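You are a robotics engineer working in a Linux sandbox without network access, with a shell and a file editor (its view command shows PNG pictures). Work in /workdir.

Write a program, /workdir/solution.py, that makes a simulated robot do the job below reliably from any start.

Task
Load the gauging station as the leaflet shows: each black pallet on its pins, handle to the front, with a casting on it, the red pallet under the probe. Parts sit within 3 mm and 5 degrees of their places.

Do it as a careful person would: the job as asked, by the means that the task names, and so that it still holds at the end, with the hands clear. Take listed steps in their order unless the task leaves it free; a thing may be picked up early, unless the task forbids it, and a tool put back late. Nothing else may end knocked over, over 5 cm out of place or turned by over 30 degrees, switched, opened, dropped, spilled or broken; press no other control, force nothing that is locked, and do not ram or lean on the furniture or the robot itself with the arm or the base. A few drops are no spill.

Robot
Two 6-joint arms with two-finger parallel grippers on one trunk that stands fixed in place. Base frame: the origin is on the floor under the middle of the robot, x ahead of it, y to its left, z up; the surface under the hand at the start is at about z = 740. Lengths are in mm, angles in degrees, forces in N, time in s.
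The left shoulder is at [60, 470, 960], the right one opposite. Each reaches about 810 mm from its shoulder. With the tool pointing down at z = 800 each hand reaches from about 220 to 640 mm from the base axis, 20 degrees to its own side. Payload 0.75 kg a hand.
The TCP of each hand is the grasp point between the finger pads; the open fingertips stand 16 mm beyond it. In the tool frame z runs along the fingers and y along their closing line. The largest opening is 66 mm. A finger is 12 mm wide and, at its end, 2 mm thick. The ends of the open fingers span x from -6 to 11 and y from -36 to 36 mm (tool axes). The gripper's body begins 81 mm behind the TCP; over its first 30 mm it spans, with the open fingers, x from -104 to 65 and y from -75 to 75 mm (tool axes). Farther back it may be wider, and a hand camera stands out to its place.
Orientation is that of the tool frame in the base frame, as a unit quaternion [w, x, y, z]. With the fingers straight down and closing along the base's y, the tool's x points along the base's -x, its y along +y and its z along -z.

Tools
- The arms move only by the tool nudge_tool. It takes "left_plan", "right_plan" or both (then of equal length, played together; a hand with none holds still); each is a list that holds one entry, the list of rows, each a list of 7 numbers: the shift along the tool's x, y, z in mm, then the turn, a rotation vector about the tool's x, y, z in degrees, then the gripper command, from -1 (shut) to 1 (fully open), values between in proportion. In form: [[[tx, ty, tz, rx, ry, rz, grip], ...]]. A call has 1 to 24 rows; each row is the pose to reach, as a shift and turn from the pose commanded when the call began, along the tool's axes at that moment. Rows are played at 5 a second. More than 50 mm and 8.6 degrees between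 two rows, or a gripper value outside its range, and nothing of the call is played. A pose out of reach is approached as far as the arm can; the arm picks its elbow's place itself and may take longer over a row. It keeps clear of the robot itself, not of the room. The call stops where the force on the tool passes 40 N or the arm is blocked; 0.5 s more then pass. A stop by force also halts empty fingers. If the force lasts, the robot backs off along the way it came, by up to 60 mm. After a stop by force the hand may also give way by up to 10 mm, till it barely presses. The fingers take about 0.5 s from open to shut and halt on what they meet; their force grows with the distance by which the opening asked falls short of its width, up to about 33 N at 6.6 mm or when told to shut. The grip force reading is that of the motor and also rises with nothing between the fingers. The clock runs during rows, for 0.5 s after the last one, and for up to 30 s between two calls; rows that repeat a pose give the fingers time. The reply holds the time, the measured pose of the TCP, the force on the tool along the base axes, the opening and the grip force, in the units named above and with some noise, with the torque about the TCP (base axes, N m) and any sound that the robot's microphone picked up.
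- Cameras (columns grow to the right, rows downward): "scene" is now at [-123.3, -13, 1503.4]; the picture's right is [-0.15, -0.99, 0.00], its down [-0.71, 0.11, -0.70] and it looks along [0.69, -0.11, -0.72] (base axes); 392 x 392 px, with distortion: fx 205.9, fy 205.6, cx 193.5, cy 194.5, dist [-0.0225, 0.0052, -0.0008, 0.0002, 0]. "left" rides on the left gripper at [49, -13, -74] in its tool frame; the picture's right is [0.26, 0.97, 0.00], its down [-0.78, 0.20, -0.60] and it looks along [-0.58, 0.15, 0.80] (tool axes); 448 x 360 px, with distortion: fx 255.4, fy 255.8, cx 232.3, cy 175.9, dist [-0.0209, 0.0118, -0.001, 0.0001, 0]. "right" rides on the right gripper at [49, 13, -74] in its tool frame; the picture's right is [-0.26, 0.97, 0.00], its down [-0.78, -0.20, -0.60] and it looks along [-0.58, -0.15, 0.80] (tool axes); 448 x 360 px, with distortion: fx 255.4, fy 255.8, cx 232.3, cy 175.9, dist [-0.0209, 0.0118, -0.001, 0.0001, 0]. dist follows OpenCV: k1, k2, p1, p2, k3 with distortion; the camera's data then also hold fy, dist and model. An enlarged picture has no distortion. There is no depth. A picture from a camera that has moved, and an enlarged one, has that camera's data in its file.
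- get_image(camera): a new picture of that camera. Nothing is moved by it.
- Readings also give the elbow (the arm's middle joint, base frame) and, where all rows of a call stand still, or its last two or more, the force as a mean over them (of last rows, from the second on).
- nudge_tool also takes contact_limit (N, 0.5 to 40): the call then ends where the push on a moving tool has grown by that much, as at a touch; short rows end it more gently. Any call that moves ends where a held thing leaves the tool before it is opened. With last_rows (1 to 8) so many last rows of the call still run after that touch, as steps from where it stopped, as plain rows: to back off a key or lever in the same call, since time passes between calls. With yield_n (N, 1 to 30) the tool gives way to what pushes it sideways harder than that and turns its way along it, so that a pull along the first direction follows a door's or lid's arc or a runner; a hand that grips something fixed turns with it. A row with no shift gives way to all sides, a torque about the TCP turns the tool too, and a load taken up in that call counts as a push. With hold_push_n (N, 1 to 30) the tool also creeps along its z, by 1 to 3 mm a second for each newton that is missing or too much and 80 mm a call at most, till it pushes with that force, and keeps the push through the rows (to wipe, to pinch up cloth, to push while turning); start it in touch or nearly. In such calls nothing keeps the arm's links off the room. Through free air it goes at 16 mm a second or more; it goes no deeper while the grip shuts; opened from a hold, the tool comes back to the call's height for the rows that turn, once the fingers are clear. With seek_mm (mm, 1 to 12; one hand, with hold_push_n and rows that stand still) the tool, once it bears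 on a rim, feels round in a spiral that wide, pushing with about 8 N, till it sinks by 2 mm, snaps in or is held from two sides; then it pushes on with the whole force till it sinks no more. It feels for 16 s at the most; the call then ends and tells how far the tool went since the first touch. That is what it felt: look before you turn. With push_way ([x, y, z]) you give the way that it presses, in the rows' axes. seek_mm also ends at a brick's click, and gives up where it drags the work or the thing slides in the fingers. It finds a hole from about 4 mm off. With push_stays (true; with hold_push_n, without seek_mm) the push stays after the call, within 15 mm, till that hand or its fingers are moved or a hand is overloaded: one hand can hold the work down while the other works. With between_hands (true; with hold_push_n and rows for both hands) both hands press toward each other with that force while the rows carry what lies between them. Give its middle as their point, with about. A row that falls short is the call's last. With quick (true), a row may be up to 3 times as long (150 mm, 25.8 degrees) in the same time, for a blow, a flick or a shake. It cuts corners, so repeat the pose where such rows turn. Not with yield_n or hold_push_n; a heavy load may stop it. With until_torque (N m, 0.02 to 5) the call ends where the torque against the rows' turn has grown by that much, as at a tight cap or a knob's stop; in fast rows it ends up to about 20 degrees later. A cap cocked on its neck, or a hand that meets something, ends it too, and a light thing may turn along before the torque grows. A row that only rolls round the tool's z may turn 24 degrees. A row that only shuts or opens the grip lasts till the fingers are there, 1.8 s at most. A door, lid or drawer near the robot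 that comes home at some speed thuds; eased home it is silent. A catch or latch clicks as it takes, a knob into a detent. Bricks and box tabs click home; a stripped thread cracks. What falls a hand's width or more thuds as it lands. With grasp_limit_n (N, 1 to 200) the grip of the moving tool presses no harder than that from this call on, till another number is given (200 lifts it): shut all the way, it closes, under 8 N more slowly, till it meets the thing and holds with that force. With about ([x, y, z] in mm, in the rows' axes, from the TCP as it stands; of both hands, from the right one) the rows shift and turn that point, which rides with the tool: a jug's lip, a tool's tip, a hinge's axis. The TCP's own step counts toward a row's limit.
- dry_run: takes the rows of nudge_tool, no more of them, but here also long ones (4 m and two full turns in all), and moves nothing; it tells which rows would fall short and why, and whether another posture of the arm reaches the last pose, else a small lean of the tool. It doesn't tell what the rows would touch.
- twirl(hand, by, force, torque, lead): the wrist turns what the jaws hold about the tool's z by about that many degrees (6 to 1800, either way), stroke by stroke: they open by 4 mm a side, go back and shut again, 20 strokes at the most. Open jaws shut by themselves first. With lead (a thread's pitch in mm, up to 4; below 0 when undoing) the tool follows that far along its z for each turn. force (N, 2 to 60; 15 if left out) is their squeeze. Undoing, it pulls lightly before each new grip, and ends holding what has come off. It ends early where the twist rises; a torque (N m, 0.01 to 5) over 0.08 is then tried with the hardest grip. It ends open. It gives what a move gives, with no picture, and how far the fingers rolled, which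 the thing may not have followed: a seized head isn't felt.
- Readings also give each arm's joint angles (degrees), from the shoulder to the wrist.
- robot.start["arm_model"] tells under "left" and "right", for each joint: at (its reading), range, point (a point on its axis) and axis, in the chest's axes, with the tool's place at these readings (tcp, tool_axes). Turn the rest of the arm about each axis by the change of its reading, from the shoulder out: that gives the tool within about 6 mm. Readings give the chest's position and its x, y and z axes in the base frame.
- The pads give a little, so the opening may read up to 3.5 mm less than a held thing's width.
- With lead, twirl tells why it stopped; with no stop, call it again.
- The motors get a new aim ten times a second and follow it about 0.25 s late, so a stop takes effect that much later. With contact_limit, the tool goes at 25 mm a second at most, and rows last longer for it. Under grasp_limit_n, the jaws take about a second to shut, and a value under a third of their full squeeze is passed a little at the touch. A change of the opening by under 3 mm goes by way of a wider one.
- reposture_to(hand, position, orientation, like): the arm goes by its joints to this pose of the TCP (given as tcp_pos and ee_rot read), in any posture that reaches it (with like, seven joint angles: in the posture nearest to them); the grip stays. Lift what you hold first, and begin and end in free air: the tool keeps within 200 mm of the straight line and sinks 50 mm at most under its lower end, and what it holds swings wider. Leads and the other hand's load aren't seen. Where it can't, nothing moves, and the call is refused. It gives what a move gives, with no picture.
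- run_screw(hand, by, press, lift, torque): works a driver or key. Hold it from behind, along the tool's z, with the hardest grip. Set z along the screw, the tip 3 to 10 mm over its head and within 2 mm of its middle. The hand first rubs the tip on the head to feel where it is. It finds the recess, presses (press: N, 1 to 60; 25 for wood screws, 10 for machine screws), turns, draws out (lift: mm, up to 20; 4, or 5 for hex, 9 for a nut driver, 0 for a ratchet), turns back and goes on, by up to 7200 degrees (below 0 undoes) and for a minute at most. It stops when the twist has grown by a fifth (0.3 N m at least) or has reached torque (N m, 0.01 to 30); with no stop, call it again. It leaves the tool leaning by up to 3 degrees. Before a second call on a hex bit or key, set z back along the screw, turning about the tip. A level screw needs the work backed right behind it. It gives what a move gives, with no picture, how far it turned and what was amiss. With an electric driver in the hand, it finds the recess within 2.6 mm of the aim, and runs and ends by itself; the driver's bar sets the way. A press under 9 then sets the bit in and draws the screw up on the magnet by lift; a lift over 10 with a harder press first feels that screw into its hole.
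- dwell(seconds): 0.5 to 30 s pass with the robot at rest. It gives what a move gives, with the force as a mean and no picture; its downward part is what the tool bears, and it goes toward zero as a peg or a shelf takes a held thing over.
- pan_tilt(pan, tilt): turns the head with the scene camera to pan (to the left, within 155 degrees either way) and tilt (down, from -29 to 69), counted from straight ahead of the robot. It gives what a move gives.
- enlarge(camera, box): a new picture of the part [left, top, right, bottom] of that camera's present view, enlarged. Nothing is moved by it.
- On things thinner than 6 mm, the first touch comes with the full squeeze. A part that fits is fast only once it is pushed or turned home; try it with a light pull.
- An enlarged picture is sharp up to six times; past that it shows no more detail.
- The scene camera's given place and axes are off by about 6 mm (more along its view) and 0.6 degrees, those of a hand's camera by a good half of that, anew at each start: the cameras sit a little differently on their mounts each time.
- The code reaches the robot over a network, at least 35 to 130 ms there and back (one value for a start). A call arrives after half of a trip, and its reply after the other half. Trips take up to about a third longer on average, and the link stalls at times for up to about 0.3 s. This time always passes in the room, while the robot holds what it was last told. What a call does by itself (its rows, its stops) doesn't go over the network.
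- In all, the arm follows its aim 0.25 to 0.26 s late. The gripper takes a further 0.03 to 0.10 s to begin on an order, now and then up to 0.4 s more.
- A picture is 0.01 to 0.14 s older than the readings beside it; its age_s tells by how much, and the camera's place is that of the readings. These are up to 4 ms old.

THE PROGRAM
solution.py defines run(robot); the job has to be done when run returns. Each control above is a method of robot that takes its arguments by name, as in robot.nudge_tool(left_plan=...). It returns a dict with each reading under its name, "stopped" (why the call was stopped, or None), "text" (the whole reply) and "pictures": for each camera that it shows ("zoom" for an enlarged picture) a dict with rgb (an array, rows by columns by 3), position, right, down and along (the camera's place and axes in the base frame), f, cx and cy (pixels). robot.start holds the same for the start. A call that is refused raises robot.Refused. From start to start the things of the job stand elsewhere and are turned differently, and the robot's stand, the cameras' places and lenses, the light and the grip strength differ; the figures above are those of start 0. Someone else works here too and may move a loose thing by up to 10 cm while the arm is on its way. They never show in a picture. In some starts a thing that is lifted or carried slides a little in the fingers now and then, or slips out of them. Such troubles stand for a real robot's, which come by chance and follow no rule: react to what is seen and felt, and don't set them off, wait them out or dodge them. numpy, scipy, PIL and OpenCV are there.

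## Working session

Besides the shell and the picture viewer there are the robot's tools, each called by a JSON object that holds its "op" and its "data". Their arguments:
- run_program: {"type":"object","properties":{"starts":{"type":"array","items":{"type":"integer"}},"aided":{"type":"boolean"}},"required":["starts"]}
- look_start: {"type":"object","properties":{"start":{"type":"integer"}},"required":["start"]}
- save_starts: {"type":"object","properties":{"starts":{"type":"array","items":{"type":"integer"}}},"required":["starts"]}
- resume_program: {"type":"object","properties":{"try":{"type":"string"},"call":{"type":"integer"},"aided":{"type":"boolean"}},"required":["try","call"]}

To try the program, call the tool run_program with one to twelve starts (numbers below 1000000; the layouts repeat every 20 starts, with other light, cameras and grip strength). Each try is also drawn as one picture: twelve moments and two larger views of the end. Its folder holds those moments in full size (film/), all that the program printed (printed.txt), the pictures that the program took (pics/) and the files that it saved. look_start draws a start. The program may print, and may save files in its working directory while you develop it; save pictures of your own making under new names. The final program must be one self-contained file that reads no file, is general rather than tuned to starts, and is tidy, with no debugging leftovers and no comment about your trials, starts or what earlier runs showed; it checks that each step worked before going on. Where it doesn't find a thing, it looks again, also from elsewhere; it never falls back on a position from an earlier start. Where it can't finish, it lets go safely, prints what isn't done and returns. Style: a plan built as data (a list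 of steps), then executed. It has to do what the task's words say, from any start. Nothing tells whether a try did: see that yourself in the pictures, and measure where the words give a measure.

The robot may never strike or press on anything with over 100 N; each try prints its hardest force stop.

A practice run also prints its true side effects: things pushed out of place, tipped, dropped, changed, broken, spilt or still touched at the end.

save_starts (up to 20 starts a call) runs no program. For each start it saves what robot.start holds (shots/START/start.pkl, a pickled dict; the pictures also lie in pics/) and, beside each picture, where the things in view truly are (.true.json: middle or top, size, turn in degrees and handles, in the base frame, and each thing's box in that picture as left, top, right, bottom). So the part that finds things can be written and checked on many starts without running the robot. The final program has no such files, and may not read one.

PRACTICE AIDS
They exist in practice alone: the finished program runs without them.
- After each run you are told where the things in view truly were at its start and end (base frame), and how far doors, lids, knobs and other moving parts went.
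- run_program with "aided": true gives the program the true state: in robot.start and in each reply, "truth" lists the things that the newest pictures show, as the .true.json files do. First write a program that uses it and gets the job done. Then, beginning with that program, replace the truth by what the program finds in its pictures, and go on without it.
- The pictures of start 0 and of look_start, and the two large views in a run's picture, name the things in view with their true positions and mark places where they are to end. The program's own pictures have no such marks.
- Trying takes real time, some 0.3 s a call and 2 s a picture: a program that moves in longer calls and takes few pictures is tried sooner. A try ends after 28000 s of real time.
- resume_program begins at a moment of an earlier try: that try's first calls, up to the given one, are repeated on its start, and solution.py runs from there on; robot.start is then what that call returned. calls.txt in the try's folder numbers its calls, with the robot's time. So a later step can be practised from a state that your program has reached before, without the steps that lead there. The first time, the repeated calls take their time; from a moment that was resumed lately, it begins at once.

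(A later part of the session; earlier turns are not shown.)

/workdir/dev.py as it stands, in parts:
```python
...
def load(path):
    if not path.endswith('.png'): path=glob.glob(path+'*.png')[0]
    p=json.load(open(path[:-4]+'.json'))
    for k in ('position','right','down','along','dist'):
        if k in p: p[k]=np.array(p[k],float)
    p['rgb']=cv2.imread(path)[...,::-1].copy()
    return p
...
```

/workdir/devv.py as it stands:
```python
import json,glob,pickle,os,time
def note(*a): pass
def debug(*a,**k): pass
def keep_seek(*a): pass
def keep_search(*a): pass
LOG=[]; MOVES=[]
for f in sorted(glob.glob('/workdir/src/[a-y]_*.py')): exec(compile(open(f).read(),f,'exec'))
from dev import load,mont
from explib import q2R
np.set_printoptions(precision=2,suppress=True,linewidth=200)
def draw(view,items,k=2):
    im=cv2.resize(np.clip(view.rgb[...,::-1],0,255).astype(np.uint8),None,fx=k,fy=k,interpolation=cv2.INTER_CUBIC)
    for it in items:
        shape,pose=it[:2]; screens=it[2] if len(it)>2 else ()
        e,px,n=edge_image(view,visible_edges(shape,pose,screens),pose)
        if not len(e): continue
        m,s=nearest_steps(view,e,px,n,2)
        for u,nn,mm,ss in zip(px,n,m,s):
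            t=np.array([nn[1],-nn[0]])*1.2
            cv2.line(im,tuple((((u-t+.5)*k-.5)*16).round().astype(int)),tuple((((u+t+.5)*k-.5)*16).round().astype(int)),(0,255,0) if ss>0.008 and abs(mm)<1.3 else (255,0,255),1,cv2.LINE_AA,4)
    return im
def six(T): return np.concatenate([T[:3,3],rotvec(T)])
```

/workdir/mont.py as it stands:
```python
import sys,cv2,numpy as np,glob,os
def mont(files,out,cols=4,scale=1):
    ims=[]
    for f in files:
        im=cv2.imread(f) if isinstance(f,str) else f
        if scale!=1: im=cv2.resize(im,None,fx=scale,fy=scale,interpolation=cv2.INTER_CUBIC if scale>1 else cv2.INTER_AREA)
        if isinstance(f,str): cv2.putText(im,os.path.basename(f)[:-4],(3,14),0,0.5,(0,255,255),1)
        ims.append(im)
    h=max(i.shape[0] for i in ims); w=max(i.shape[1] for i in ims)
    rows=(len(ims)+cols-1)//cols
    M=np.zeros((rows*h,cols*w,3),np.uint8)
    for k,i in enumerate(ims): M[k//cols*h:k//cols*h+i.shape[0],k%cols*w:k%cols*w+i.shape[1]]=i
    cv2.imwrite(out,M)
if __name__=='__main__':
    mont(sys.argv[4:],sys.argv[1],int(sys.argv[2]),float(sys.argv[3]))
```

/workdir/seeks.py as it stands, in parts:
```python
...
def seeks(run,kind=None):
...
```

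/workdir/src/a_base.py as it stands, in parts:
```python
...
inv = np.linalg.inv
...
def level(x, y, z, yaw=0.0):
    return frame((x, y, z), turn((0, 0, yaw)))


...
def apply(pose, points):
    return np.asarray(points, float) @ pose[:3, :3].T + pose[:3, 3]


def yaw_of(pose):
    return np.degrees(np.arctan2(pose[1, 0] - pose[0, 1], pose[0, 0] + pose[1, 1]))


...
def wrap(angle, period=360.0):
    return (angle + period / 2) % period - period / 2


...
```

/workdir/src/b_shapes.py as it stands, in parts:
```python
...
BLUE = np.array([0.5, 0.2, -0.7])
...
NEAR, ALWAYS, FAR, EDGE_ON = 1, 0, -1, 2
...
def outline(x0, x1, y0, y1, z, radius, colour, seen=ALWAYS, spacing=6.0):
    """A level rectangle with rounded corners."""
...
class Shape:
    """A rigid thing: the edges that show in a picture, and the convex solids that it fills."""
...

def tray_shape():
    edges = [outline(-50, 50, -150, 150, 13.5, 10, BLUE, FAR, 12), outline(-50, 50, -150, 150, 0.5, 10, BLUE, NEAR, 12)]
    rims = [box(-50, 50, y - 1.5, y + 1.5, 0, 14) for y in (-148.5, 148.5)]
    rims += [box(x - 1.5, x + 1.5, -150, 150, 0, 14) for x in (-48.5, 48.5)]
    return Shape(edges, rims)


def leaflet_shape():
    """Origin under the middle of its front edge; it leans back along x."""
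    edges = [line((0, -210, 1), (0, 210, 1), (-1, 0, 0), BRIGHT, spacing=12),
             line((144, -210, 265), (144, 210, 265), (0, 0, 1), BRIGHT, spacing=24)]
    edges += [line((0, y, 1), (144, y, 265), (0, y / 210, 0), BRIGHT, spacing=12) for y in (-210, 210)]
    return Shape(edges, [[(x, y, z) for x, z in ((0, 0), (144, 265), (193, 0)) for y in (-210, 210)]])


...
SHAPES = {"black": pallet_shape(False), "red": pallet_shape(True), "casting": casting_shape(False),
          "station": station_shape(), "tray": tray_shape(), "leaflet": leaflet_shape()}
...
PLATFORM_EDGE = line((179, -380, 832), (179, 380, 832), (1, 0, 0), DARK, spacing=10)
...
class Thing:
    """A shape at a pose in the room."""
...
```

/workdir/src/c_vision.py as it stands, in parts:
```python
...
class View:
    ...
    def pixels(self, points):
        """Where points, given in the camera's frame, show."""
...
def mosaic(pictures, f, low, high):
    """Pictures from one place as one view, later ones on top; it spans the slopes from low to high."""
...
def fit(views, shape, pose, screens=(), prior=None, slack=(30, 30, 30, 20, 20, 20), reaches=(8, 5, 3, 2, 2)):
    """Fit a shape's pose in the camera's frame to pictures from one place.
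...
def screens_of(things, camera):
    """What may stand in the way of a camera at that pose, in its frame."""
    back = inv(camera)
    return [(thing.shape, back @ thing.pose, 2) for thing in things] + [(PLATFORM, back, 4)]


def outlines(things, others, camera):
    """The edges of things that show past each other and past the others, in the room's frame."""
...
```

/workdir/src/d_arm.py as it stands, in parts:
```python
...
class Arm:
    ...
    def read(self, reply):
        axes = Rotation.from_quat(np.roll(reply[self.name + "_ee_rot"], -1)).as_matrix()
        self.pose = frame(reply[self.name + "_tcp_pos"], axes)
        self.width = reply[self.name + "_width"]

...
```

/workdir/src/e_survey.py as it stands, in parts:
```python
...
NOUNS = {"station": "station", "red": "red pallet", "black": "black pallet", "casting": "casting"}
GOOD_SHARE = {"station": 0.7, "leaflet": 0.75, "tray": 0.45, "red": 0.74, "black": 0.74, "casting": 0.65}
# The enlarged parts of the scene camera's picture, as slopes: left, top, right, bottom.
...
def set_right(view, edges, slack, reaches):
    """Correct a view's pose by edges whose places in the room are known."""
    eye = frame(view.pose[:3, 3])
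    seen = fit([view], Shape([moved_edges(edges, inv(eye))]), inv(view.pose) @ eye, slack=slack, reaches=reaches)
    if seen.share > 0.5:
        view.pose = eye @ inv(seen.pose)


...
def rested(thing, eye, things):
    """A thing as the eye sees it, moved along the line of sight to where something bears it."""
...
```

```bash
cd /workdir && cat g6.py; grep -n "found" runs/052_start437/dbg.txt | head -12; python3 mont.py view/m.png 2 0.7 runs/052_start437/d049.jpg runs/052_start437/d050.jpg; cat src/c_vision.py
```

```text
from devv import *
import sys
def truth(s): return json.load(open(f'shots/{s}/pics/000_scene.true.json'))
class Rb:
    def pan_tilt(self,**k): pass
G=globals(); import devv
for s in map(int,sys.argv[1:]):
    t0=time.time()
    devv.scene_view=lambda robot: mosaic([load(f'survey/{s}/pics/{n:03d}') for n in (3,10,4,5,6,7,8,9)],700,np.array([-.85,-.55]),np.array([.85,.34]))
    L=Layout(Rb()); L.find_station(); L.review(); T=truth(s)['things']; line=f'{s}: {time.time()-t0:.0f}s eye {L.eye[:3,3].round()}'
    for x in L.things:
        kind=x.kind; name={'black':'small pallet','red':'small master pallet','casting':'small casting'}.get(kind)
        c=apply(x.pose,{'black':[-24,0,0],'red':[-24,0,0]}.get(kind,[0,0,0]))
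        C=[t for t in T if t['name']==name]; e=''
        if C:
            b=min(C,key=lambda t:norm(t['centre'][:2]-c[:2])); e=f" {c[0]-b['centre'][0]:.0f},{c[1]-b['centre'][1]:.0f},{wrap(yaw_of(x.pose)-b['yaw']-90,60 if kind=='casting' else 360):.0f} z{x.raw[2,3]-740:.0f} t{tilt_of(x.raw):.0f}{'ASKEW' if is_askew(x) else ''}"
        line+=f' {kind[0]}[{x.fit.share*100:.0f}{e}]'
    print(line, 'LACK' if len(L.things)<10 else '',flush=True)
    pickle.dump([(x.kind,x.pose) for x in L.things],open(f'survey/{s}/found2.pkl','wb'))
5:   found leaflet [768.35 118.72 740.     0.     0.    -5.98] 1.0 103 raw z 743.0 tilt 1.0
7:   found tray [406.4  -72.36 740.     0.     0.    -0.23] 0.6 40 raw z 741.0 tilt 1.0
9:   found red [ 609.59 -326.53  740.      0.      0.     15.74] 0.97 176 raw z 736.0 tilt 0.0
11:   found black [607.55 362.89 740.    -0.    -0.   -91.32] 0.95 182 raw z 742.0 tilt 0.0
12:   found black [ 416.73 -308.67  740.      0.      0.    103.29] 0.94 179 raw z 740.0 tilt 0.0
13:   found black [406.28 331.49 740.     0.     0.   -84.37] 0.93 182 raw z 742.0 tilt 0.0
15:   found casting [404.39  22.61 744.     0.     0.    16.26] 1.0 132 raw z 737.0 tilt 2.0
16:   found casting [ 402.06 -167.33  744.      0.      0.     -9.52] 0.96 127 raw z 737.0 tilt 1.0
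17:   found casting [417.12 -70.58 744.     0.     0.     2.44] 0.96 127 raw z 738.0 tilt 1.0
131:   found black [549.65 409.02 740.     0.     0.   -87.1 ] 0.96 182 raw z 741.0 tilt 0.0
231:   found casting [406.95  18.78 744.     0.     0.    16.12] 0.99 131 raw z 736.0 tilt 2.0
232:   found casting [419.32 -74.45 744.     0.     0.     1.97] 0.98 129 raw z 737.0 tilt 1.0

# ---------------------------------------------------------------- fitting shapes to pictures

class View:
    """A picture with its camera."""

    def __init__(self, picture):
        self.rgb = np.ascontiguousarray(picture["rgb"], np.float32)
        self.size = np.array(self.rgb.shape[1::-1])
        self.f = np.array([picture["f"], picture.get("fy", picture["f"])], float)
        self.centre = np.array([picture["cx"], picture["cy"]], float)
        self.dist = np.array(picture.get("dist", np.zeros(5)), float)
        axes = np.column_stack([picture[key] for key in ("right", "down", "along")])
        self.pose = frame(picture["position"], Rotation.from_matrix(axes).as_matrix())
        self.blurs = {}

    def matrix(self):
        return np.array([[self.f[0], 0, self.centre[0]], [0, self.f[1], self.centre[1]], [0, 0, 1]])

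    def pixels(self, points):
        """Where points, given in the camera's frame, show."""
        xy = points[..., :2] / np.maximum(points[..., 2:], 1.0)
        if self.dist.any():
            k1, k2, p1, p2, k3 = self.dist
            x, y = xy[..., 0], xy[..., 1]
            r = np.minimum(x * x + y * y, 4.0)
            gain = 1 + r * (k1 + r * (k2 + r * k3))
            xy = np.stack([x * gain + 2 * p1 * x * y + p2 * (r + 2 * x * x),
                           y * gain + p1 * (r + 2 * y * y) + 2 * p2 * x * y], axis=-1)
        return xy * self.f + self.centre

    def shows(self, pixels, border=3):
        return ((pixels > border) & (pixels < self.size - 1 - border)).all(axis=-1)

    def colours(self, pixels, blur):
        if blur not in self.blurs:
            self.blurs[blur] = cv2.GaussianBlur(self.rgb, (0, 0), blur)
        pixels = pixels.astype(np.float32)
        return cv2.remap(self.blurs[blur], pixels[..., 0], pixels[..., 1], cv2.INTER_LINEAR,
                         borderMode=cv2.BORDER_REPLICATE)


def mosaic(pictures, f, low, high):
    """Pictures from one place as one view, later ones on top; it spans the slopes from low to high."""
    width, height = (f * (high - low)).astype(int)
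    whole = View(dict(pictures[0], rgb=np.zeros((height, width, 3)), f=f, fy=f, cx=-f * low[0], cy=-f * low[1],
                      dist=np.zeros(5)))
    for view in map(View, pictures):
        pixels, _ = cv2.initUndistortRectifyMap(view.matrix(), view.dist, None, whole.matrix(), (width, height), cv2.CV_32FC2)
        inside = cv2.inRange(pixels, (0, 0), tuple(view.size - 1.0))
        cv2.copyTo(cv2.remap(view.rgb, pixels, None, cv2.INTER_CUBIC, borderMode=cv2.BORDER_REPLICATE), inside, whole.rgb)
    return whole


def visible_edges(shape, pose, screens):
    """The edges of a shape that the camera can see; screens are (shape, pose, margin), all in its frame."""
    edges = shape.edges
    eye = inv(pose)[:3, 3]
    sight = eye - edges[:, :3]
    sight /= norm(sight, axis=1, keepdims=True)
    facing = (sight * edges[:, 6:9]).sum(axis=1)
    keep = np.select([edges[:, 12] == seen for seen in (NEAR, FAR, EDGE_ON)],
                     [facing > 0.12, facing < 0.02, np.abs(facing) < 0.1], True)
    keep &= (np.abs(sight[:, 2]) > 0.1) & (np.abs((sight * edges[:, 3:6]).sum(axis=1)) < 0.97)
    keep[keep] = ~shape.hides(eye, edges[keep, :3], -0.8)
    lifted = edges[:, :3] + 7 * sight  # off whatever it stands on
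    for other, other_pose, margin in screens:
        back = inv(other_pose)
        keep[keep] = ~other.hides(back[:3, 3], apply(back @ pose, lifted[keep]), margin)
    return edges[keep]


def edge_image(view, edges, pose):
    """The edges that fall in the picture, with their pixels and their outward normals there."""
    points = apply(pose, edges[:, :3])
    pixels = view.pixels(points)
    keep = view.shows(pixels) & (points[:, 2] > 20)
    edges, points, pixels = edges[keep], points[keep], pixels[keep]
    along, outward = (view.pixels(points + 0.2 * edges[:, k:k + 3] @ pose[:3, :3].T) - pixels for k in (3, 6))
    normals = along[:, ::-1] * [1, -1] / (norm(along, axis=1, keepdims=True) + 1e-9)
    return edges, pixels, normals * np.sign((normals * outward).sum(axis=1, keepdims=True))


def step_size(change, colour):
    """A change of colour, as far as it is the expected one."""
    return np.where(colour.any(axis=-1), (change * colour).sum(axis=-1), np.abs(change @ DARK))


def edge_strength(before, after, colour):
    """The colour step between two pixels, against their brightness."""
    return step_size(after - before, colour) / ((after + before).mean(axis=-1) / 2 + 40)


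def search(view, shape, guesses, screens, reach, blur=2.0, taken=()):
    """Slide each guess over the picture by up to reach pixels, but not onto a taken place; the best (score, pose) first."""
    steps = np.arange(-int(reach / blur), int(reach / blur) + 1) * blur
    shifts = np.stack(np.meshgrid(steps, steps), axis=-1).reshape(-1, 2)
    shifts = shifts[norm(shifts, axis=1) <= reach]
    results = []
    for guess in guesses:
        edges, pixels, normals = edge_image(view, visible_edges(shape, guess, screens), guess)
        if len(edges) < 12:
            continue
        weight = min(len(edges), 120)  # a few edges match anywhere
        every = slice(None, None, 1 + len(edges) // (200 if len(guesses) < 60 else 100))
        edges, spots, half = edges[every], pixels[every] + shifts[:, None], normals[every] * blur
        strength = edge_strength(view.colours(spots - half, blur), view.colours(spots + half, blur), edges[:, 9:12])
        scores = np.tanh(strength / 0.12).mean(axis=1)
        for place in taken:
            scores[norm(view.pixels(guess[:3, 3]) + shifts - view.pixels(place), axis=1) < 10] = -1
        middle = pixels.mean(axis=0) - view.centre
        old, new = (np.append(p / view.f, 1) for p in (middle, middle + shifts[scores.argmax()]))
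        axis = np.cross(old, new) / (norm(old) * norm(new))
        results.append((weight * scores.max(), frame(axes=turn(np.degrees(axis))) @ guess))
    return sorted(results, key=lambda result: -result[0])


def nearest_steps(view, edges, pixels, normals, reach):
    """How far along each normal the fitting colour step lies, and how strong it is."""
    pitch = max(0.5, reach / 8)
    steps = pitch * np.arange(-int(reach / pitch) - 2, int(reach / pitch) + 3)
    spots = pixels[:, None] + steps[:, None] * normals[:, None]
    side = (normals[:, ::-1] * [1, -1])[:, None]
    profile = sum(view.colours(spots + k * side, 0.8 if reach < 6 else 1.4) for k in (-1, 0, 1)) / 3
    rise = step_size(profile[:, 2:] - profile[:, :-2], edges[:, None, 9:12])
    rise /= 2 * pitch * (profile.mean(axis=(1, 2))[:, None] + 40)
    middle, steps = rise[:, 1:-1], steps[2:-2]
    peak = (middle >= rise[:, :-2]) & (middle > rise[:, 2:]) & (middle > 0)
    best = (np.sqrt(np.abs(middle)) * peak * np.exp(-0.7 * (steps / reach) ** 2)).argmax(axis=1)
    rows = np.arange(len(best))
    before, top, after = (rise[rows, best + k] for k in (0, 1, 2))
    fine = 0.5 * (before - after) / np.minimum(before - 2 * top + after, -1e-9)
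    return steps[best] + pitch * np.clip(fine, -0.5, 0.5), top * peak[rows, best]


@dataclass
class Fit:
    pose: np.ndarray
    share: float = 0.0  # of the edges that should show, those that do
    count: int = 0

    @property
    def merit(self):
        return self.share ** 3 * self.count


def fit(views, shape, pose, screens=(), prior=None, slack=(30, 30, 30, 20, 20, 20), reaches=(8, 5, 3, 2, 2)):
    """Fit a shape's pose in the camera's frame to pictures from one place.

    It is drawn toward prior, the less the greater the slack of each shift and turn in its own axes."""
    prior = pose if prior is None else prior
    pull = np.diag(1 / np.square(np.array(slack, float)))
    result = Fit(pose)
    for reach in reaches:
        visible = visible_edges(shape, pose, screens)
        rows, misses, weights = [], [], []
        for view in views:
            edges, pixels, normals = edge_image(view, visible, pose)
            if not len(edges):
                continue
            miss, strength = nearest_steps(view, edges, pixels, normals, reach)
            points = apply(pose, edges[:, :3])
            push = normals * view.f / points[:, 2:]
            push = np.column_stack([push, -(push * points[:, :2]).sum(axis=1) / points[:, 2]]) @ pose[:3, :3]
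            rows.append(np.hstack([push, np.radians(np.cross(edges[:, :3], push))]))
            misses.append(miss)
            weights.append(np.clip((strength - 0.005) / 0.03, 0, 1))
        if sum(map(len, rows)) < 12:
            return Fit(pose)
        rows, misses, weights = np.vstack(rows), np.concatenate(misses), np.concatenate(weights)
        to_prior = inv(pose) @ prior
        to_prior = np.concatenate([to_prior[:3, 3], rotvec(to_prior)])
        step = np.zeros(6)
        for width in reach * np.array([1.0, 0.6, 0.4, 0.35]):
            trust = weights / (1 + ((misses - rows @ step) / width) ** 2) ** 2 / max(0.7, reach / 4) ** 2
            normal = rows.T @ (rows * trust[:, None]) + pull
            step = np.linalg.solve(normal, rows.T @ (trust * misses) + pull @ to_prior)
        pose = pose @ frame(step[:3], turn(step[3:]))
        found = (weights > 0.1) & (np.abs(misses - rows @ step) < 1.3)
        result = Fit(pose, found.mean(), int(found.sum()))
    return result


def screens_of(things, camera):
    """What may stand in the way of a camera at that pose, in its frame."""
    back = inv(camera)
    return [(thing.shape, back @ thing.pose, 2) for thing in things] + [(PLATFORM, back, 4)]


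def outlines(things, others, camera):
    """The edges of things that show past each other and past the others, in the room's frame."""
    rows = []
    for thing in things:
        screens = screens_of([other for other in things + others if other is not thing], camera)
        shape = CLOSE_SHAPES.get(thing.kind, thing.shape)
        rows.append(moved_edges(visible_edges(shape, inv(camera) @ thing.pose, screens), thing.pose))
    rows = np.vstack(rows)
    rows[:, 12] = ALWAYS
    return rows
```

View /workdir/runs/052_start437/d050.jpg

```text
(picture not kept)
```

```bash
cd /workdir && python3 - <<'E'
import json
for s in range(20):
    T=json.load(open(f'shots/{s}/pics/000_scene.true.json'))['things']
    t=[x for x in T if 'tray' in x['name']]
    if s<1: print(t)
    import numpy as np
    if not t: print(s,'none'); continue
    t=t[0]; a=np.radians(t['yaw']+90); R=np.array([[np.cos(a),np.sin(a)],[-np.sin(a),np.cos(a)]])
    print(s,t.get('size'),[ (R@(np.array(x['centre'][:2])-t['centre'][:2])).round().tolist() for x in T if x['name']=='small casting'])
E
python3 - <<'E'
import cv2
im=cv2.imread('/workdir/runs/052_start437/d050.jpg')[390:500,520:800]
cv2.imwrite('/workdir/view/a.png',cv2.resize(im,None,fx=4,fy=4,interpolation=cv2.INTER_CUBIC))
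E
```

```text
[{'name': 'casting tray', 'centre': [380.0, -119.0, 747.0], 'size': [300.0, 100.0, 14.0], 'yaw': -90.0, 'tilt': 0, 'foot_top_z': [740.0, 754.0], 'box': [164, 217, 235, 245]}]
0 [300.0, 100.0, 14.0] [[19.0, 96.0], [0.0, 0.0], [3.0, -95.0]]
1 [300.0, 100.0, 14.0] [[3.0, 95.0], [0.0, 0.0], [5.0, -95.0]]
2 [300.0, 100.0, 14.0] [[4.0, 110.0], [0.0, 0.0], [4.0, -95.0]]
3 [300.0, 100.0, 14.0] [[4.0, 94.0], [0.0, 0.0], [-6.0, -106.0]]
4 [300.0, 100.0, 14.0] [[4.0, 95.0], [0.0, 0.0], [4.0, -95.0]]
5 [300.0, 100.0, 14.0] [[4.0, 95.0], [16.0, -4.0], [-3.0, -112.0]]
6 [300.0, 100.0, 14.0] [[3.0, 95.0], [0.0, 0.0], [4.0, -95.0]]
7 [300.0, 100.0, 14.0] [[4.0, 95.0], [0.0, 0.0], [5.0, -95.0]]
8 [300.0, 100.0, 14.0] [[4.0, 95.0], [0.0, 0.0], [5.0, -96.0]]
9 [300.0, 100.0, 14.0] [[5.0, 95.0], [19.0, 9.0], [4.0, -95.0]]
10 [300.0, 100.0, 14.0] [[4.0, 96.0], [0.0, 0.0], [4.0, -95.0]]
11 [300.0, 100.0, 14.0] [[6.0, 95.0], [19.0, -4.0], [3.0, -95.0]]
12 [300.0, 100.0, 14.0] [[12.0, 110.0], [0.0, 0.0], [3.0, -94.0]]
13 [300.0, 100.0, 14.0] [[4.0, 95.0], [0.0, 0.0], [4.0, -95.0]]
14 [300.0, 100.0, 14.0] [[4.0, 95.0], [0.0, 0.0], [7.0, -104.0]]
15 [300.0, 100.0, 14.0] [[4.0, 95.0], [0.0, 0.0], [3.0, -95.0]]
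16 [300.0, 100.0, 14.0] [[4.0, 95.0], [0.0, 0.0], [4.0, -94.0]]
17 [300.0, 100.0, 14.0] [[3.0, 95.0], [18.0, 2.0], [5.0, -95.0]]
18 [300.0, 100.0, 14.0] [[4.0, 95.0], [0.0, 0.0], [-8.0, -82.0]]
19 [300.0, 100.0, 14.0] [[5.0, 95.0], [0.0, 0.0], [3.0, -95.0]]
```

View /workdir/view/m.png

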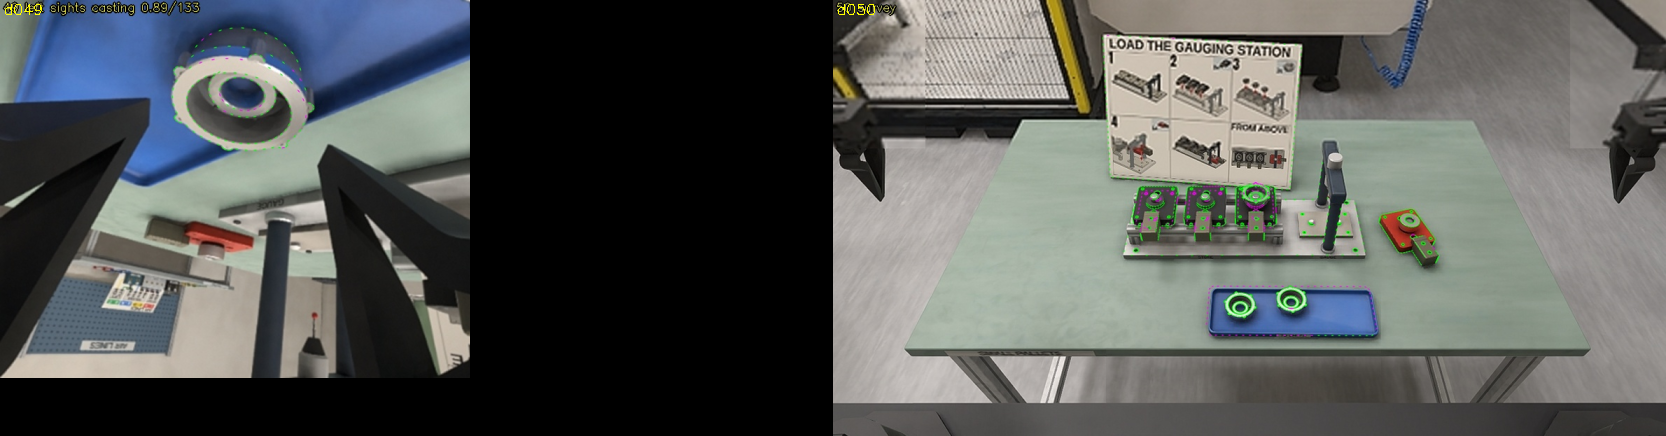

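```bash
cd /workdir && cat > j2.py <<'E'
from devv import *
import sys
ims=[]
for s in range(20):
    F=pickle.load(open(f'survey/{s}/found2.pkl','rb')); T=json.load(open(f'shots/{s}/pics/000_scene.true.json'))['things']
    tr=[p for k,p in F if k=='tray'][0]; cs=[p for k,p in F if k=='casting']
    tt=[x for x in T if 'tray' in x['name']][0]; tc=[x for x in T if x['name']=='small casting']
    off=np.mean([c[:2,3] for c in cs],0)-np.mean([x['centre'][:2] for x in tc],0)
    print(s,(tr[:2,3]-off-tt['centre'][:2]).round(1),round(wrap(yaw_of(tr)-tt['yaw']-90),1))
    if s in (0,6,17,12):
        v=mosaic([load(f'survey/{s}/pics/{n:03d}') for n in (3,10,4,5,6,7,8,9)],700,np.array([-.85,-.55]),np.array([.85,.34]))
        px=v.pixels(apply(inv(v.pose),tr[:3,3])).astype(int)
        ims.append(cv2.resize(np.clip(v.rgb,0,255).astype(np.uint8)[px[1]-70:px[1]+70,px[0]-160:px[0]+160,::-1],(800,350),interpolation=cv2.INTER_CUBIC))
cv2.imwrite('view/a.png',np.vstack([np.hstack(ims[:2]),np.hstack(ims[2:])]))
E
python3 j2.py
```

```text
0 [6.9 0.1] 0.1
1 [-0.4 -0.8] 0.9
2 [ 2.1 -0.5] -0.7
3 [-0.6 -0.1] -0.2
4 [ 0.1 -0.1] 0.4
5 [-1.3 -0.2] -0.3
6 [6.2 0.1] -0.4
7 [1.9 1.2] -1.2
8 [ 3.  -0.4] -0.8
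9 [-0.9  0.1] 0.4
10 [3.5 0.9] 1.3
11 [ 0.1 -0.1] -0.6
12 [-0.3  0.9] -1.0
13 [-0.   0.6] 0.2
14 [7.  0.2] -0.1
15 [ 2.2 -0.2] 0.7
16 [-0.5  0.6] -0.1
17 [6.8 0.1] 0.7
18 [ 2.5 -0.1] -0.1
19 [ 2.2 -3.1] -0.1
```

View /workdir/view/a.png

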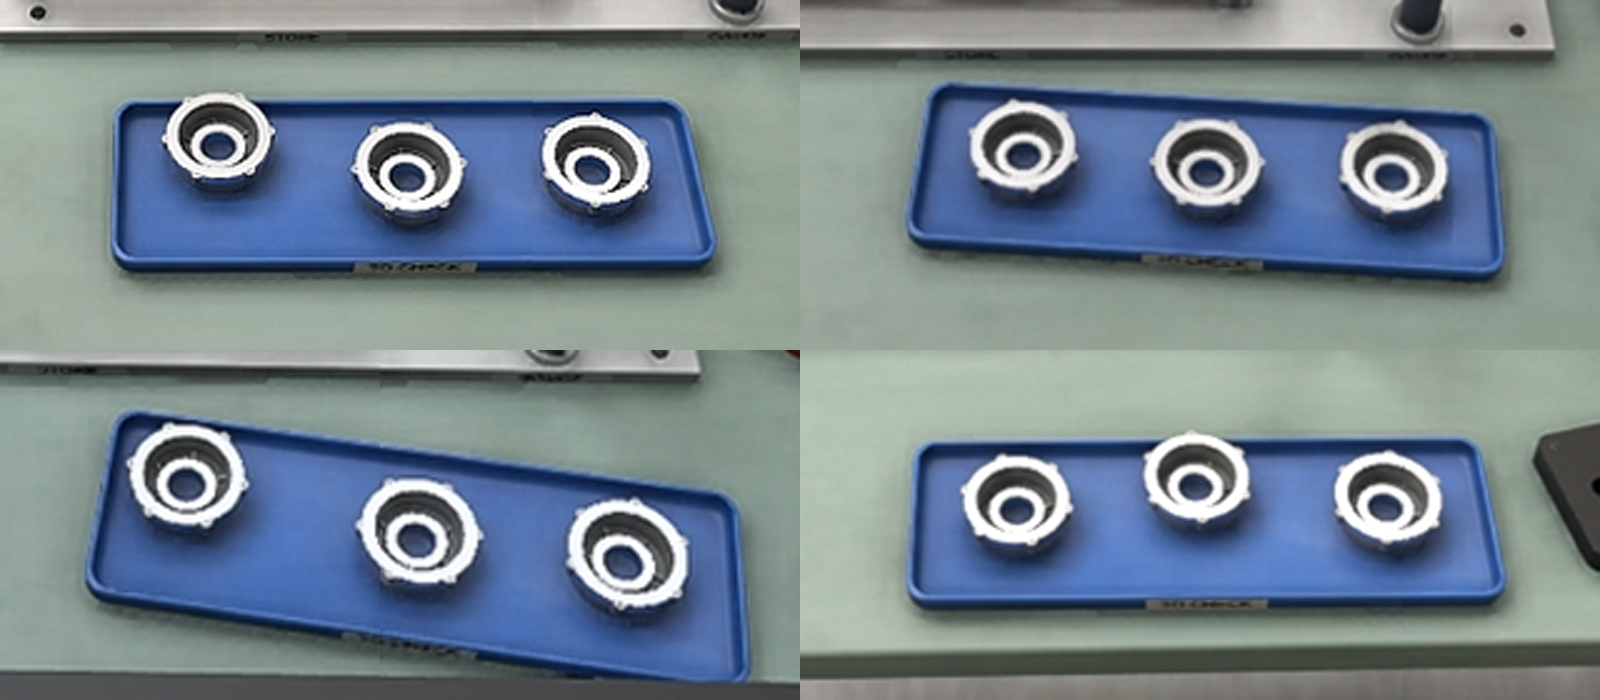

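```bash
cd /workdir && cat > j3.py <<'E'
from devv import *
import devv
V={}
for s in range(20):
    F=pickle.load(open(f'survey/{s}/found2.pkl','rb')); T=json.load(open(f'shots/{s}/pics/000_scene.true.json'))['things']
    v=mosaic([load(f'survey/{s}/pics/{n:03d}') for n in (3,10,4,5,6,7,8,9)],700,np.array([-.85,-.55]),np.array([.85,.34]))
    set_right(v, PLATFORM_EDGE, (4, 4, 4, 0.4, 0.4, 0.4), (20, 14, 8, 4, 2)); set_right(v, outlines([Thing(*F[0])], [], v.pose), (8, 8, 8, 0.02, 0.02, 0.02), (3, 2, 2))
    cs=[p for k,p in F if k=='casting']; tt=[x for x in T if 'tray' in x['name']][0]; tc=[x for x in T if x['name']=='small casting']
    off=np.mean([c[:2,3] for c in cs],0)-np.mean([x['centre'][:2] for x in tc],0)
    v.rgb=v.rgb.astype(np.uint8); V[s]=v,level(*(off+tt['centre'][:2]),740,tt['yaw']+90),[Thing(*F[0])]
for name,edges in {'old':SHAPES['tray'].edges,
   'top':outline(-50,50,-150,150,13,10,BLUE,ALWAYS,12),
   'far+near10':np.vstack([outline(-49.5,49.5,-149.5,149.5,13.5,10,BLUE,FAR,12),outline(-50,50,-150,150,10,10,BLUE,NEAR,12)]),
   'far+near7':np.vstack([outline(-49.5,49.5,-149.5,149.5,13.5,10,BLUE,FAR,12),outline(-49,49,-149,149,7,10,BLUE,NEAR,12)]),
   'far+foot':np.vstack([outline(-49.5,49.5,-149.5,149.5,13.5,10,BLUE,FAR,12),outline(-45,45,-145,145,1,10,BLUE,NEAR,12)])}.items():
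    sh=Shape([edges]); R=[]
    for s,(v,p,th) in V.items():
        v.rgb=v.rgb.astype(np.float32)
        f=fit([v],sh,inv(v.pose)@p,screens_of(th,v.pose),slack=(30,30,5,.6,.6,20),reaches=(6,4,3,2,2)); t=rested(Thing('tray',v.pose@f.pose),v.pose[:3,3],th)
        R.append([*(t.pose-p)[:2,3],f.share]); v.rgb=v.rgb.astype(np.uint8); v.blurs={}
    R=np.array(R); print(name,R.mean(0),R.std(0),R[:,0].round(0),R[:,2].min())
E
python3 j3.py
```

```text
old [ 2.03 -0.2   0.8 ] [1.93 1.46 0.12] [ 7. -0.  2. -0.  0. -1.  3.  2.  3.  2.  4.  2.  0.  0.  4.  2. -0.  5.  3.  2.] 0.6029411764705882
top [-0.42  0.25  0.99] [0.33 0.23 0.02] [-1. -0. -1. -1. -0. -1. -1. -0. -0. -0. -0.  0. -1.  0. -0. -1. -0. -1. -0. -1.] 0.9180327868852459
far+near10 [0.26 0.17 0.99] [0.36 0.38 0.02] [ 0.  0. -0.  0.  0. -0. -0.  0.  1.  0.  1.  1.  0.  1.  1.  0. -0.  0.  0.  0.] 0.9558823529411765
far+near7 [0.48 0.17 0.99] [0.38 0.36 0.01] [ 1.  1.  0.  0.  1. -0.  0.  0.  1.  0.  1.  1.  0.  1.  1.  0.  0.  0.  1.  0.] 0.9558823529411765
far+foot [0.15 0.29 0.98] [0.44 0.34 0.02] [ 1. -0. -0. -0. -0. -1.  0. -0.  0. -0.  1.  1. -0.  0.  1.  0. -0.  0.  0.  0.] 0.9402985074626866
```

```bash
cd /workdir && python3 - <<'E'
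s=open('src/b_shapes.py').read()
a=s.index('def tray_shape():'); b=s.index('def leaflet_shape():')
s=s[:a]+'''def tray_shape():
    wall = [(0, 14), (3.5, 14), (8, 3), (5, 0)]  # how far inside the outline, and how high
    rims = [[(side * (50 - inset), end * (150 - inset), z) for inset, z in wall for side in sides for end in ends]
            for sides, ends in (([1], [-1, 1]), ([-1], [-1, 1]), ([-1, 1], [1]), ([-1, 1], [-1]))]
    return Shape([outline(-50, 50, -150, 150, 12.5, 10, BLUE, spacing=12)], rims)


'''+s[b:]
open('src/b_shapes.py','w').write(s)
E
sed -i 's/"tray": 0.45/"tray": 0.65/' src/e_survey.py
awk '/call 276/,/call 379/' runs/052_start402/dbg.txt | grep -v "^check\|   off" | cut -c1-170 | head -70
```

```text
===== red pallet under the probe 640 call 276
move red right 0.76 raw 0.7 grip z [ 0.29  0.   -0.96] at -73.0 seat from [ 528.33 -455.88  740.      0.      0.     80.  ]
66 right sights red 0.84/120
   corr right q [-16.7  32.   87.1  18.8  63.9 -15.6] shift [-7.42  8.54 -1.82] twist [-2.94  0.24  5.68]
67 right sights red 0.73/98
   corr right q [-16.9  37.3  89.7  24.   56.4 -15.4] shift [-8.22  9.77 -1.22] twist [-2.91  0.05  5.92]
   at grip [-1.45 -0.85  2.29 -0.24 -0.11 -0.13]
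   at grip [-1.43 -1.16  1.68 -0.13  0.13 -0.35]
   width 62.2
68 left sights station 0.91/197
   corr left q [-68.5  43.5  56.8  19.1  34.2 -61.4] shift [-14.05   3.26   7.87] twist [-4.49  1.52  0.55]
69 left red 0.83/85
70 left sights station 0.53/194
RETRY the left hand doesn't see the station
71 left sights station 0.99/84
   corr left q [-53.8  46.5  49.8 -15.4  36.9  56.1] shift [-1.91  7.4  11.09] twist [-4.18  0.25  1.86]
72 left red 0.91/68
73 left sights station 0.93/156
   corr left q [-53.8  46.5  49.8 -15.4  36.9  56.1] shift [-3.13  7.42  9.8 ] twist [-4.37  0.27  2.18]
74 left red 0.93/69
   LOAD [-105.41   -1.76   31.87    0.22    0.06    0.17] shift [-6.71  6.59 -6.63] twist [-2.07  0.39  6.21] el 92.0 aim [0. 0.]
75 left red 0.71/84
   LOAD [-55.2    0.45  13.31  -0.24  -0.02  -0.16] shift [-6.83  6.03 -6.78] twist [-2.12 -0.    6.23] el 95.0 aim [0. 0.]
76 left red 0.69/74
   LOAD [ 0.1  -0.28 10.24  0.02 -0.05 -0.12] shift [-6.35  6.53 -6.7 ] twist [-2.07 -0.22  6.32] el 94.0 aim [0. 0.]
77 left red 0.64/60
   LOAD [ 1.56 -0.72  6.21 -0.4  -2.18  0.14] shift [-6.65  7.23 -5.42] twist [-0.09 -0.39  6.51] el 95.0 aim [0. 0.]
78 left red 0.67/66
   LOAD [ 0.57 -3.27  4.98 -0.38 -0.84 -0.02] shift [-6.7   6.88 -5.23] twist [0.19 0.   6.63] el 94.0 aim [-1.09  0.5 ]
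79 left red 0.67/71
   LOAD [-1.43 -0.79 10.95  0.09 -0.05 -0.16] shift [-5.96  6.   -5.59] twist [ 0.24 -0.05  6.41] el 94.0 aim [-1.09  0.5 ]
80 left red 0.68/63
   LOAD [-1.23 -1.09  3.74 -0.45 -0.12  0.29] shift [-6.31  6.89 -4.67] twist [ 0.29 -0.11  6.7 ] el 95.0 aim [-1.09  0.5 ]
81 left red 0.61/56
   LOAD [-4.04 -1.17 -2.57 -0.25  0.18 -0.51] shift [-5.86  5.58 -5.5 ] twist [ 0.11 -0.22  6.55] el 95.0 aim [-0.23  1.27]
82 left red 0.80/90
   FINAL [-3.95 -1.34 -3.02  0.39 -0.09 -0.58]
TROUBLE the red pallet doesn't sit right
83 survey 
things s l t r? b* b* b* c* c* c*
===== red pallet under the probe 746 call 331
move red right 1.1 raw 0.29 grip z [ 0.29  0.   -0.96] at -73.0 seat from [ 509.09 -304.9   756.98    0.38    0.24   89.63]
84 right sights red 0.85/120
   corr right q [ 1.8 28.5 89.9 19.3 62.8 -7.1] shift [-4.32  5.13 -5.94] twist [-2.8  -0.54  5.77]
85 right sights red 0.84/113
   corr right q [ 1.9 32.5 94.  24.5 54.4 -6.4] shift [-6.04  6.19 -4.68] twist [-2.95 -0.42  6.03]
   at grip [-0.95 -0.15 -1.03  0.01  0.21  0.02]
   width 61.7
86 left sights station 0.85/204
   corr left q [-57.   41.6  60.5 -17.3  31.3 -12.4] shift [-7.6   8.07 12.33] twist [-4.34  0.14  3.1 ]
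87 left red 1.00/56
88 left sights station 0.83/326
   corr left q [-57.   41.5  60.5 -17.3  31.3 -12.4] shift [-7.72  8.02 12.08] twist [-4.36  0.06  3.06]
89 left red 0.99/68
   LOAD [-104.84   -0.38   32.04   -0.26    0.09   -0.01] shift [-6.14  8.66 -1.4 ] twist [-3.07 -0.14  6.36] el 92.0 aim [0. 0.]
90 left red 0.71/67
   LOAD [-53.51   1.82  13.68  -0.06  -0.32   0.28] shift [-6.97  9.42 -1.39] twist [-2.76 -0.43  6.59] el 94.0 aim [0. 0.]
91 left red 0.61/84
   LOAD [ 0.61 -2.   12.45 -0.83  0.28  0.05] shift [-7.08  9.79 -1.13] twist [-3.28 -1.09  6.7 ] el 94.0 aim [0. 0.]
92 left red 0.63/80
   LOAD [ 1.32  1.41 11.5   0.2  -0.09 -0.01] shift [-7.02  9.83 -0.8 ] twist [-3.08 -1.02  6.75] el 94.0 aim [0. 0.]
93 left red 0.60/77
TROUBLE the left hand doesn't see the red pallet
move red right 0.57 raw 1.0 grip z [ 0.29  0.   -0.96] at -73.0 [ 498.33 -455.99] from [ 509.09 -411.56  789.76   -0.09   -0.46   90.03]
94 survey 
things s l t r b* b* b* c* c* c*
===== red pallet under the probe 838 call 379
```

```bash
cd /workdir && d=runs/052_start402; python3 mont.py view/m.png 3 0.85 $d/d068.jpg $d/d070.jpg $d/d071.jpg $d/d073.jpg $d/d081.jpg $d/d082.jpg $d/d088.jpg $d/d090.jpg $d/d093.jpg; for d in runs/052_*; do echo $d $(grep -E "^[0-9]+ (left|right) red" $d/dbg.txt | awk '{print $4}' | tr '\n' ' '); done
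```

```text
runs/052_start400 0.91/91 0.90/93 0.88/108 0.75/88 0.78/93 0.75/91 0.82/103
runs/052_start402 0.83/85 0.91/68 0.93/69 0.71/84 0.69/74 0.64/60 0.67/66 0.67/71 0.68/63 0.61/56 0.80/90 1.00/56 0.99/68 0.71/67 0.61/84 0.63/80 0.60/77 0.95/79 0.94/67 0.74/93 0.70/73 0.62/61 0.61/56 0.80/92
runs/052_start406 0.87/127 0.90/133 0.81/99 0.82/118 0.82/120 0.85/125 0.83/123
runs/052_start408 0.85/123 0.86/126 0.81/98 0.88/124 0.84/117 0.84/119
runs/052_start410 0.91/134 0.92/135 0.85/106 0.80/115 0.85/120 0.86/124 0.86/126
runs/052_start412 0.83/118 0.83/121 0.82/102 0.76/110 0.80/118 0.81/119
runs/052_start413 0.87/129 0.86/127 0.80/100 0.81/117 0.81/116 0.82/118
runs/052_start414 0.91/126 0.88/121 0.86/103 0.88/128 0.89/131 0.83/122 0.82/121 0.87/124
runs/052_start415 0.91/147 0.91/143 0.79/109 0.88/123 0.88/122 0.89/124 0.92/140
runs/052_start417 0.86/143 0.85/143 0.83/111 0.94/124 0.95/123 0.91/135
runs/052_start419 0.79/116 0.79/117 0.75/91 0.79/111 0.76/107 0.81/117
runs/052_start437 0.85/148 0.85/148 0.84/113 0.93/123 0.94/123 0.95/124 0.95/124 0.94/135
```

View /workdir/view/m.png

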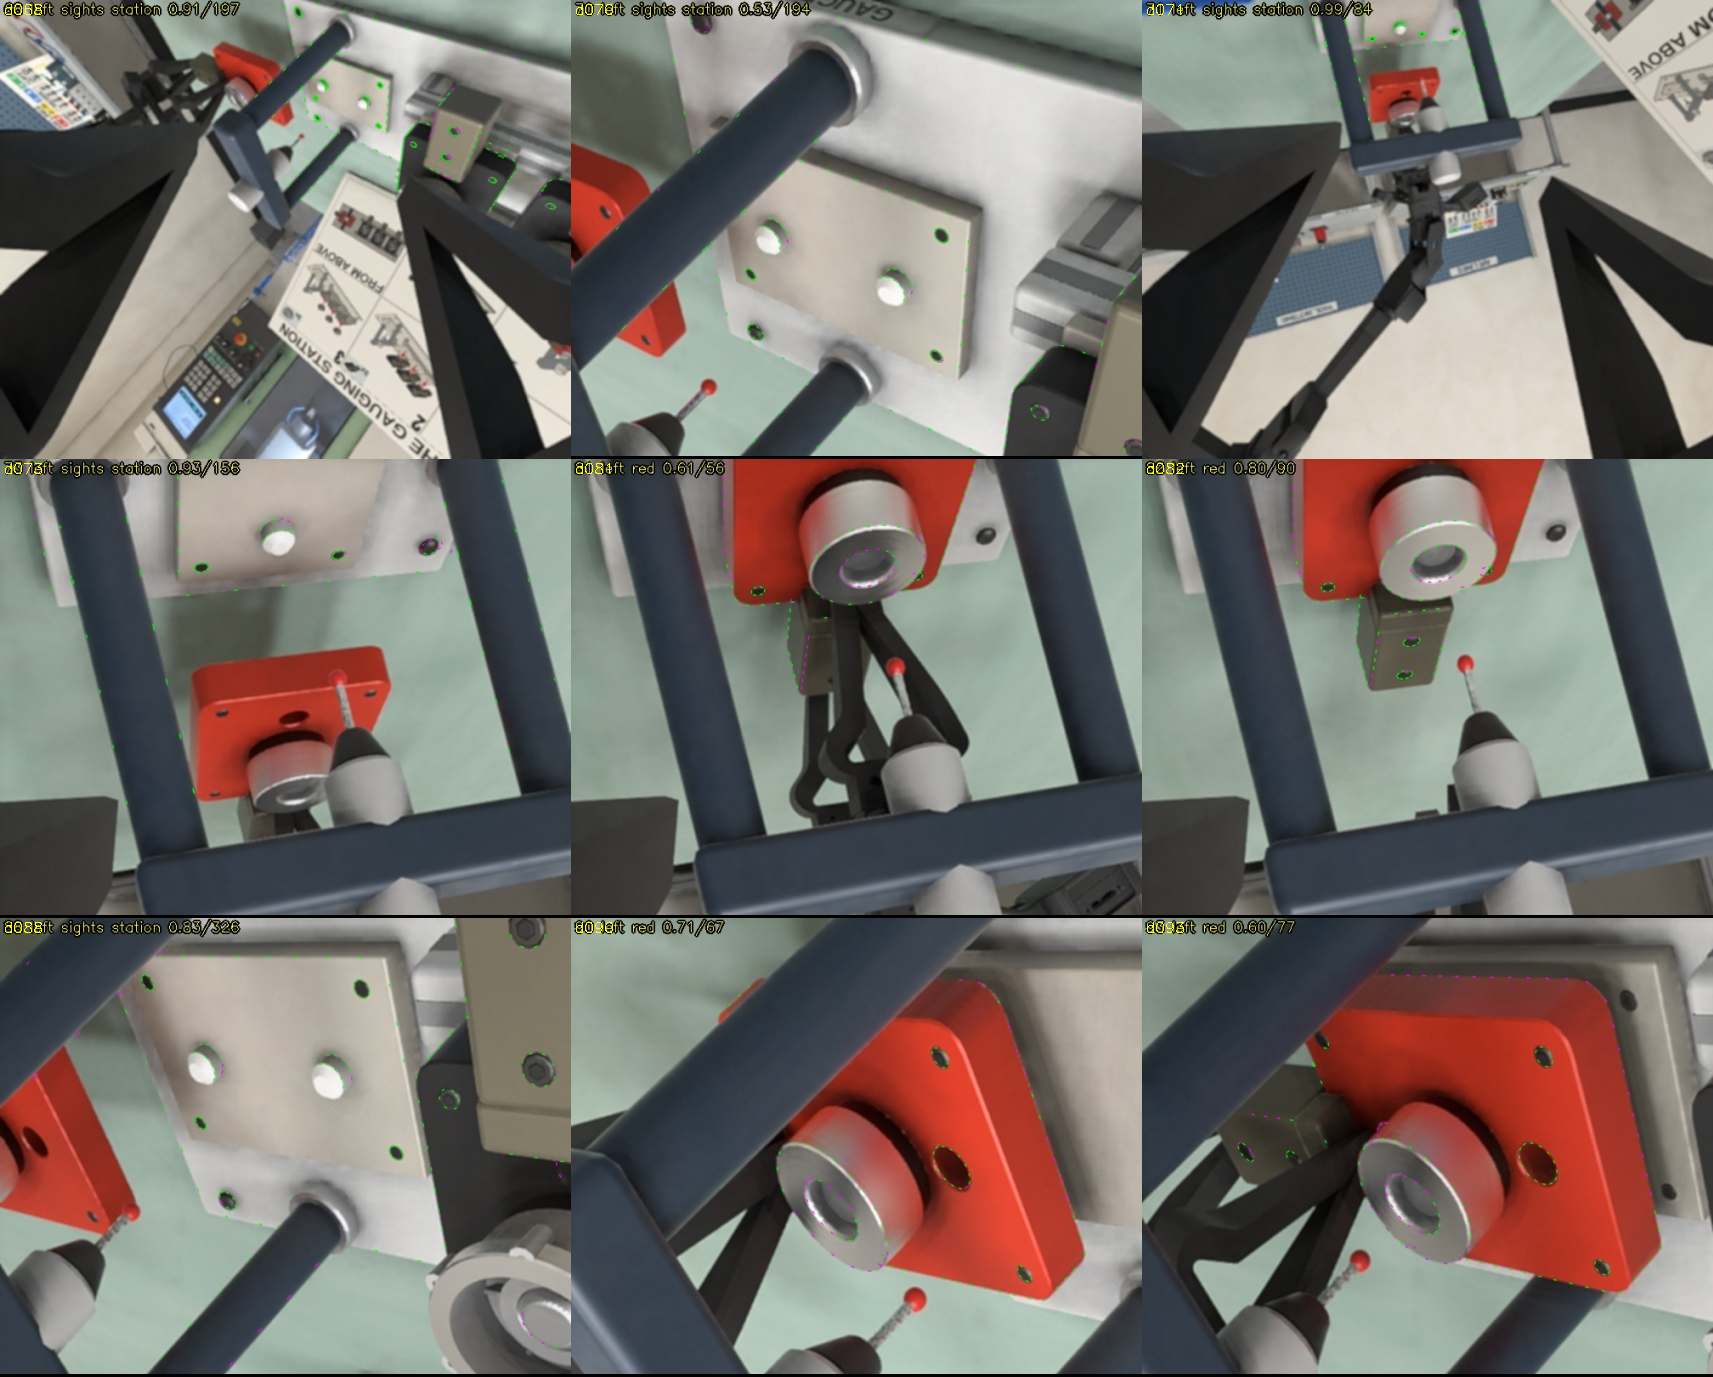

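```bash
cd /workdir && cat seeks.py; cat h5.py | head -60; python3 - <<'E'
import pickle,numpy as np
S,SH=pickle.load(open('/workdir/runs/052_start402/seeks.pkl','rb'))
for s in S:
    if 66<=s['n']<=73: print(s['n'],s['kind'],[v[0].round(2) for v in s['views']],round(s['share'],2),s['count'])
E
```

```text
from devv import *
def seeks(run,kind=None):
    SK,SH=pickle.load(open(f'{run}/seeks.pkl','rb'))
    shapes={k:Shape(solids=v) for k,v in SH.items()}
    js={f:json.load(open(f)) for f in sorted(glob.glob(f'{run}/pics/*.json')) if 'true' not in f}
    out=[]
    for s in SK:
        if kind and s['kind']!=kind: continue
        vs=[]
        for pos,f,c in s['views']:
            m=[k for k,j in js.items() if abs(j['f']-f[0])<1e-3 and norm(np.array(j['position'])-pos)<1e-3 and abs(j['cx']-c[0])<1e-3]
            if m: vs.append(View(load(m[0][:-5]+'.png')))
        if len(vs)==len(s['views']):
            s=dict(s,views=vs,screens=[(shapes[i],p,m) for i,p,m in s['screens']],run=run); out.append(s)
    return out
from h3 import *
import warnings; warnings.simplefilter('ignore')
D=data(['casting','group casting']); D2=D[::2]
finals(D,CLOSE_SHAPES['casting'],True)
bl=np.arange(1, 37) % 6 != 0; E=EITHER
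lug = arc(26.7, 0, 19.8, 2.6, E, count=4, start=-80, span=160)
def grp():
  return dict(outnear=arc(0, 0, 20, 26.45, E, NEAR,count=36, start=5)[bl],outfar=arc(0, 0, 20, 26.45, E, FAR,count=36, start=5)[bl], innear=arc(0, 0, 20, 20.9, E,NEAR, count=36),infar=arc(0, 0, 20, 20.9, E,FAR, count=36),
  hub=arc(0, 0, 10, 14, E, count=24), bore=arc(0, 0, 10, 9.5, E, count=18), foot=arc(0, 0, 1.8, 23.9, E, NEAR, count=36), under=arc(0, 0, 15, 27, E, NEAR, 36, 5)[bl],
  lug=np.vstack([moved_edges(lug, level(0, 0, 0, yaw)) for yaw in range(0, 360, 60)]))
g=grp()
sh,poses=adjust(g,SHAPES['casting'],D2,dict(outfar=(.05,.05)))
sh.edges=sh.edges[:,:13]; finals(D,sh,True)
F=[s for s in D if s['final'] is not None][-6:]
ims=[]
for s in F:
    v=View(s['pic']); f=locate([v],sh,s['expected'],s['screens'],10); ims.append(draw(v,[(sh,f.pose,s['screens'])],1.5)[:535,70:600])
cv2.imwrite('view/m.png',np.vstack([np.hstack(ims[:3]),np.hstack(ims[3:])]))
66 group red [array([ 475.1, -540.6,  869. ])] 0.74 99
67 group station [array([ 269.5, -119.1,  975. ])] 0.88 202
69 red [array([ 269. , -119.7,  975.1])] 0.83 85
69 group station [array([ 269. , -119.7,  975.3]), array([ 269.5, -119.1,  975. ])] 0.56 200
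70 group station [array([430. , -29.5, 970.9])] 0.99 81
72 red [array([429.9, -29.4, 970.8])] 0.91 68
72 group station [array([429.9, -29.4, 970.8]), array([430. , -29.5, 970.9])] 0.93 162
```

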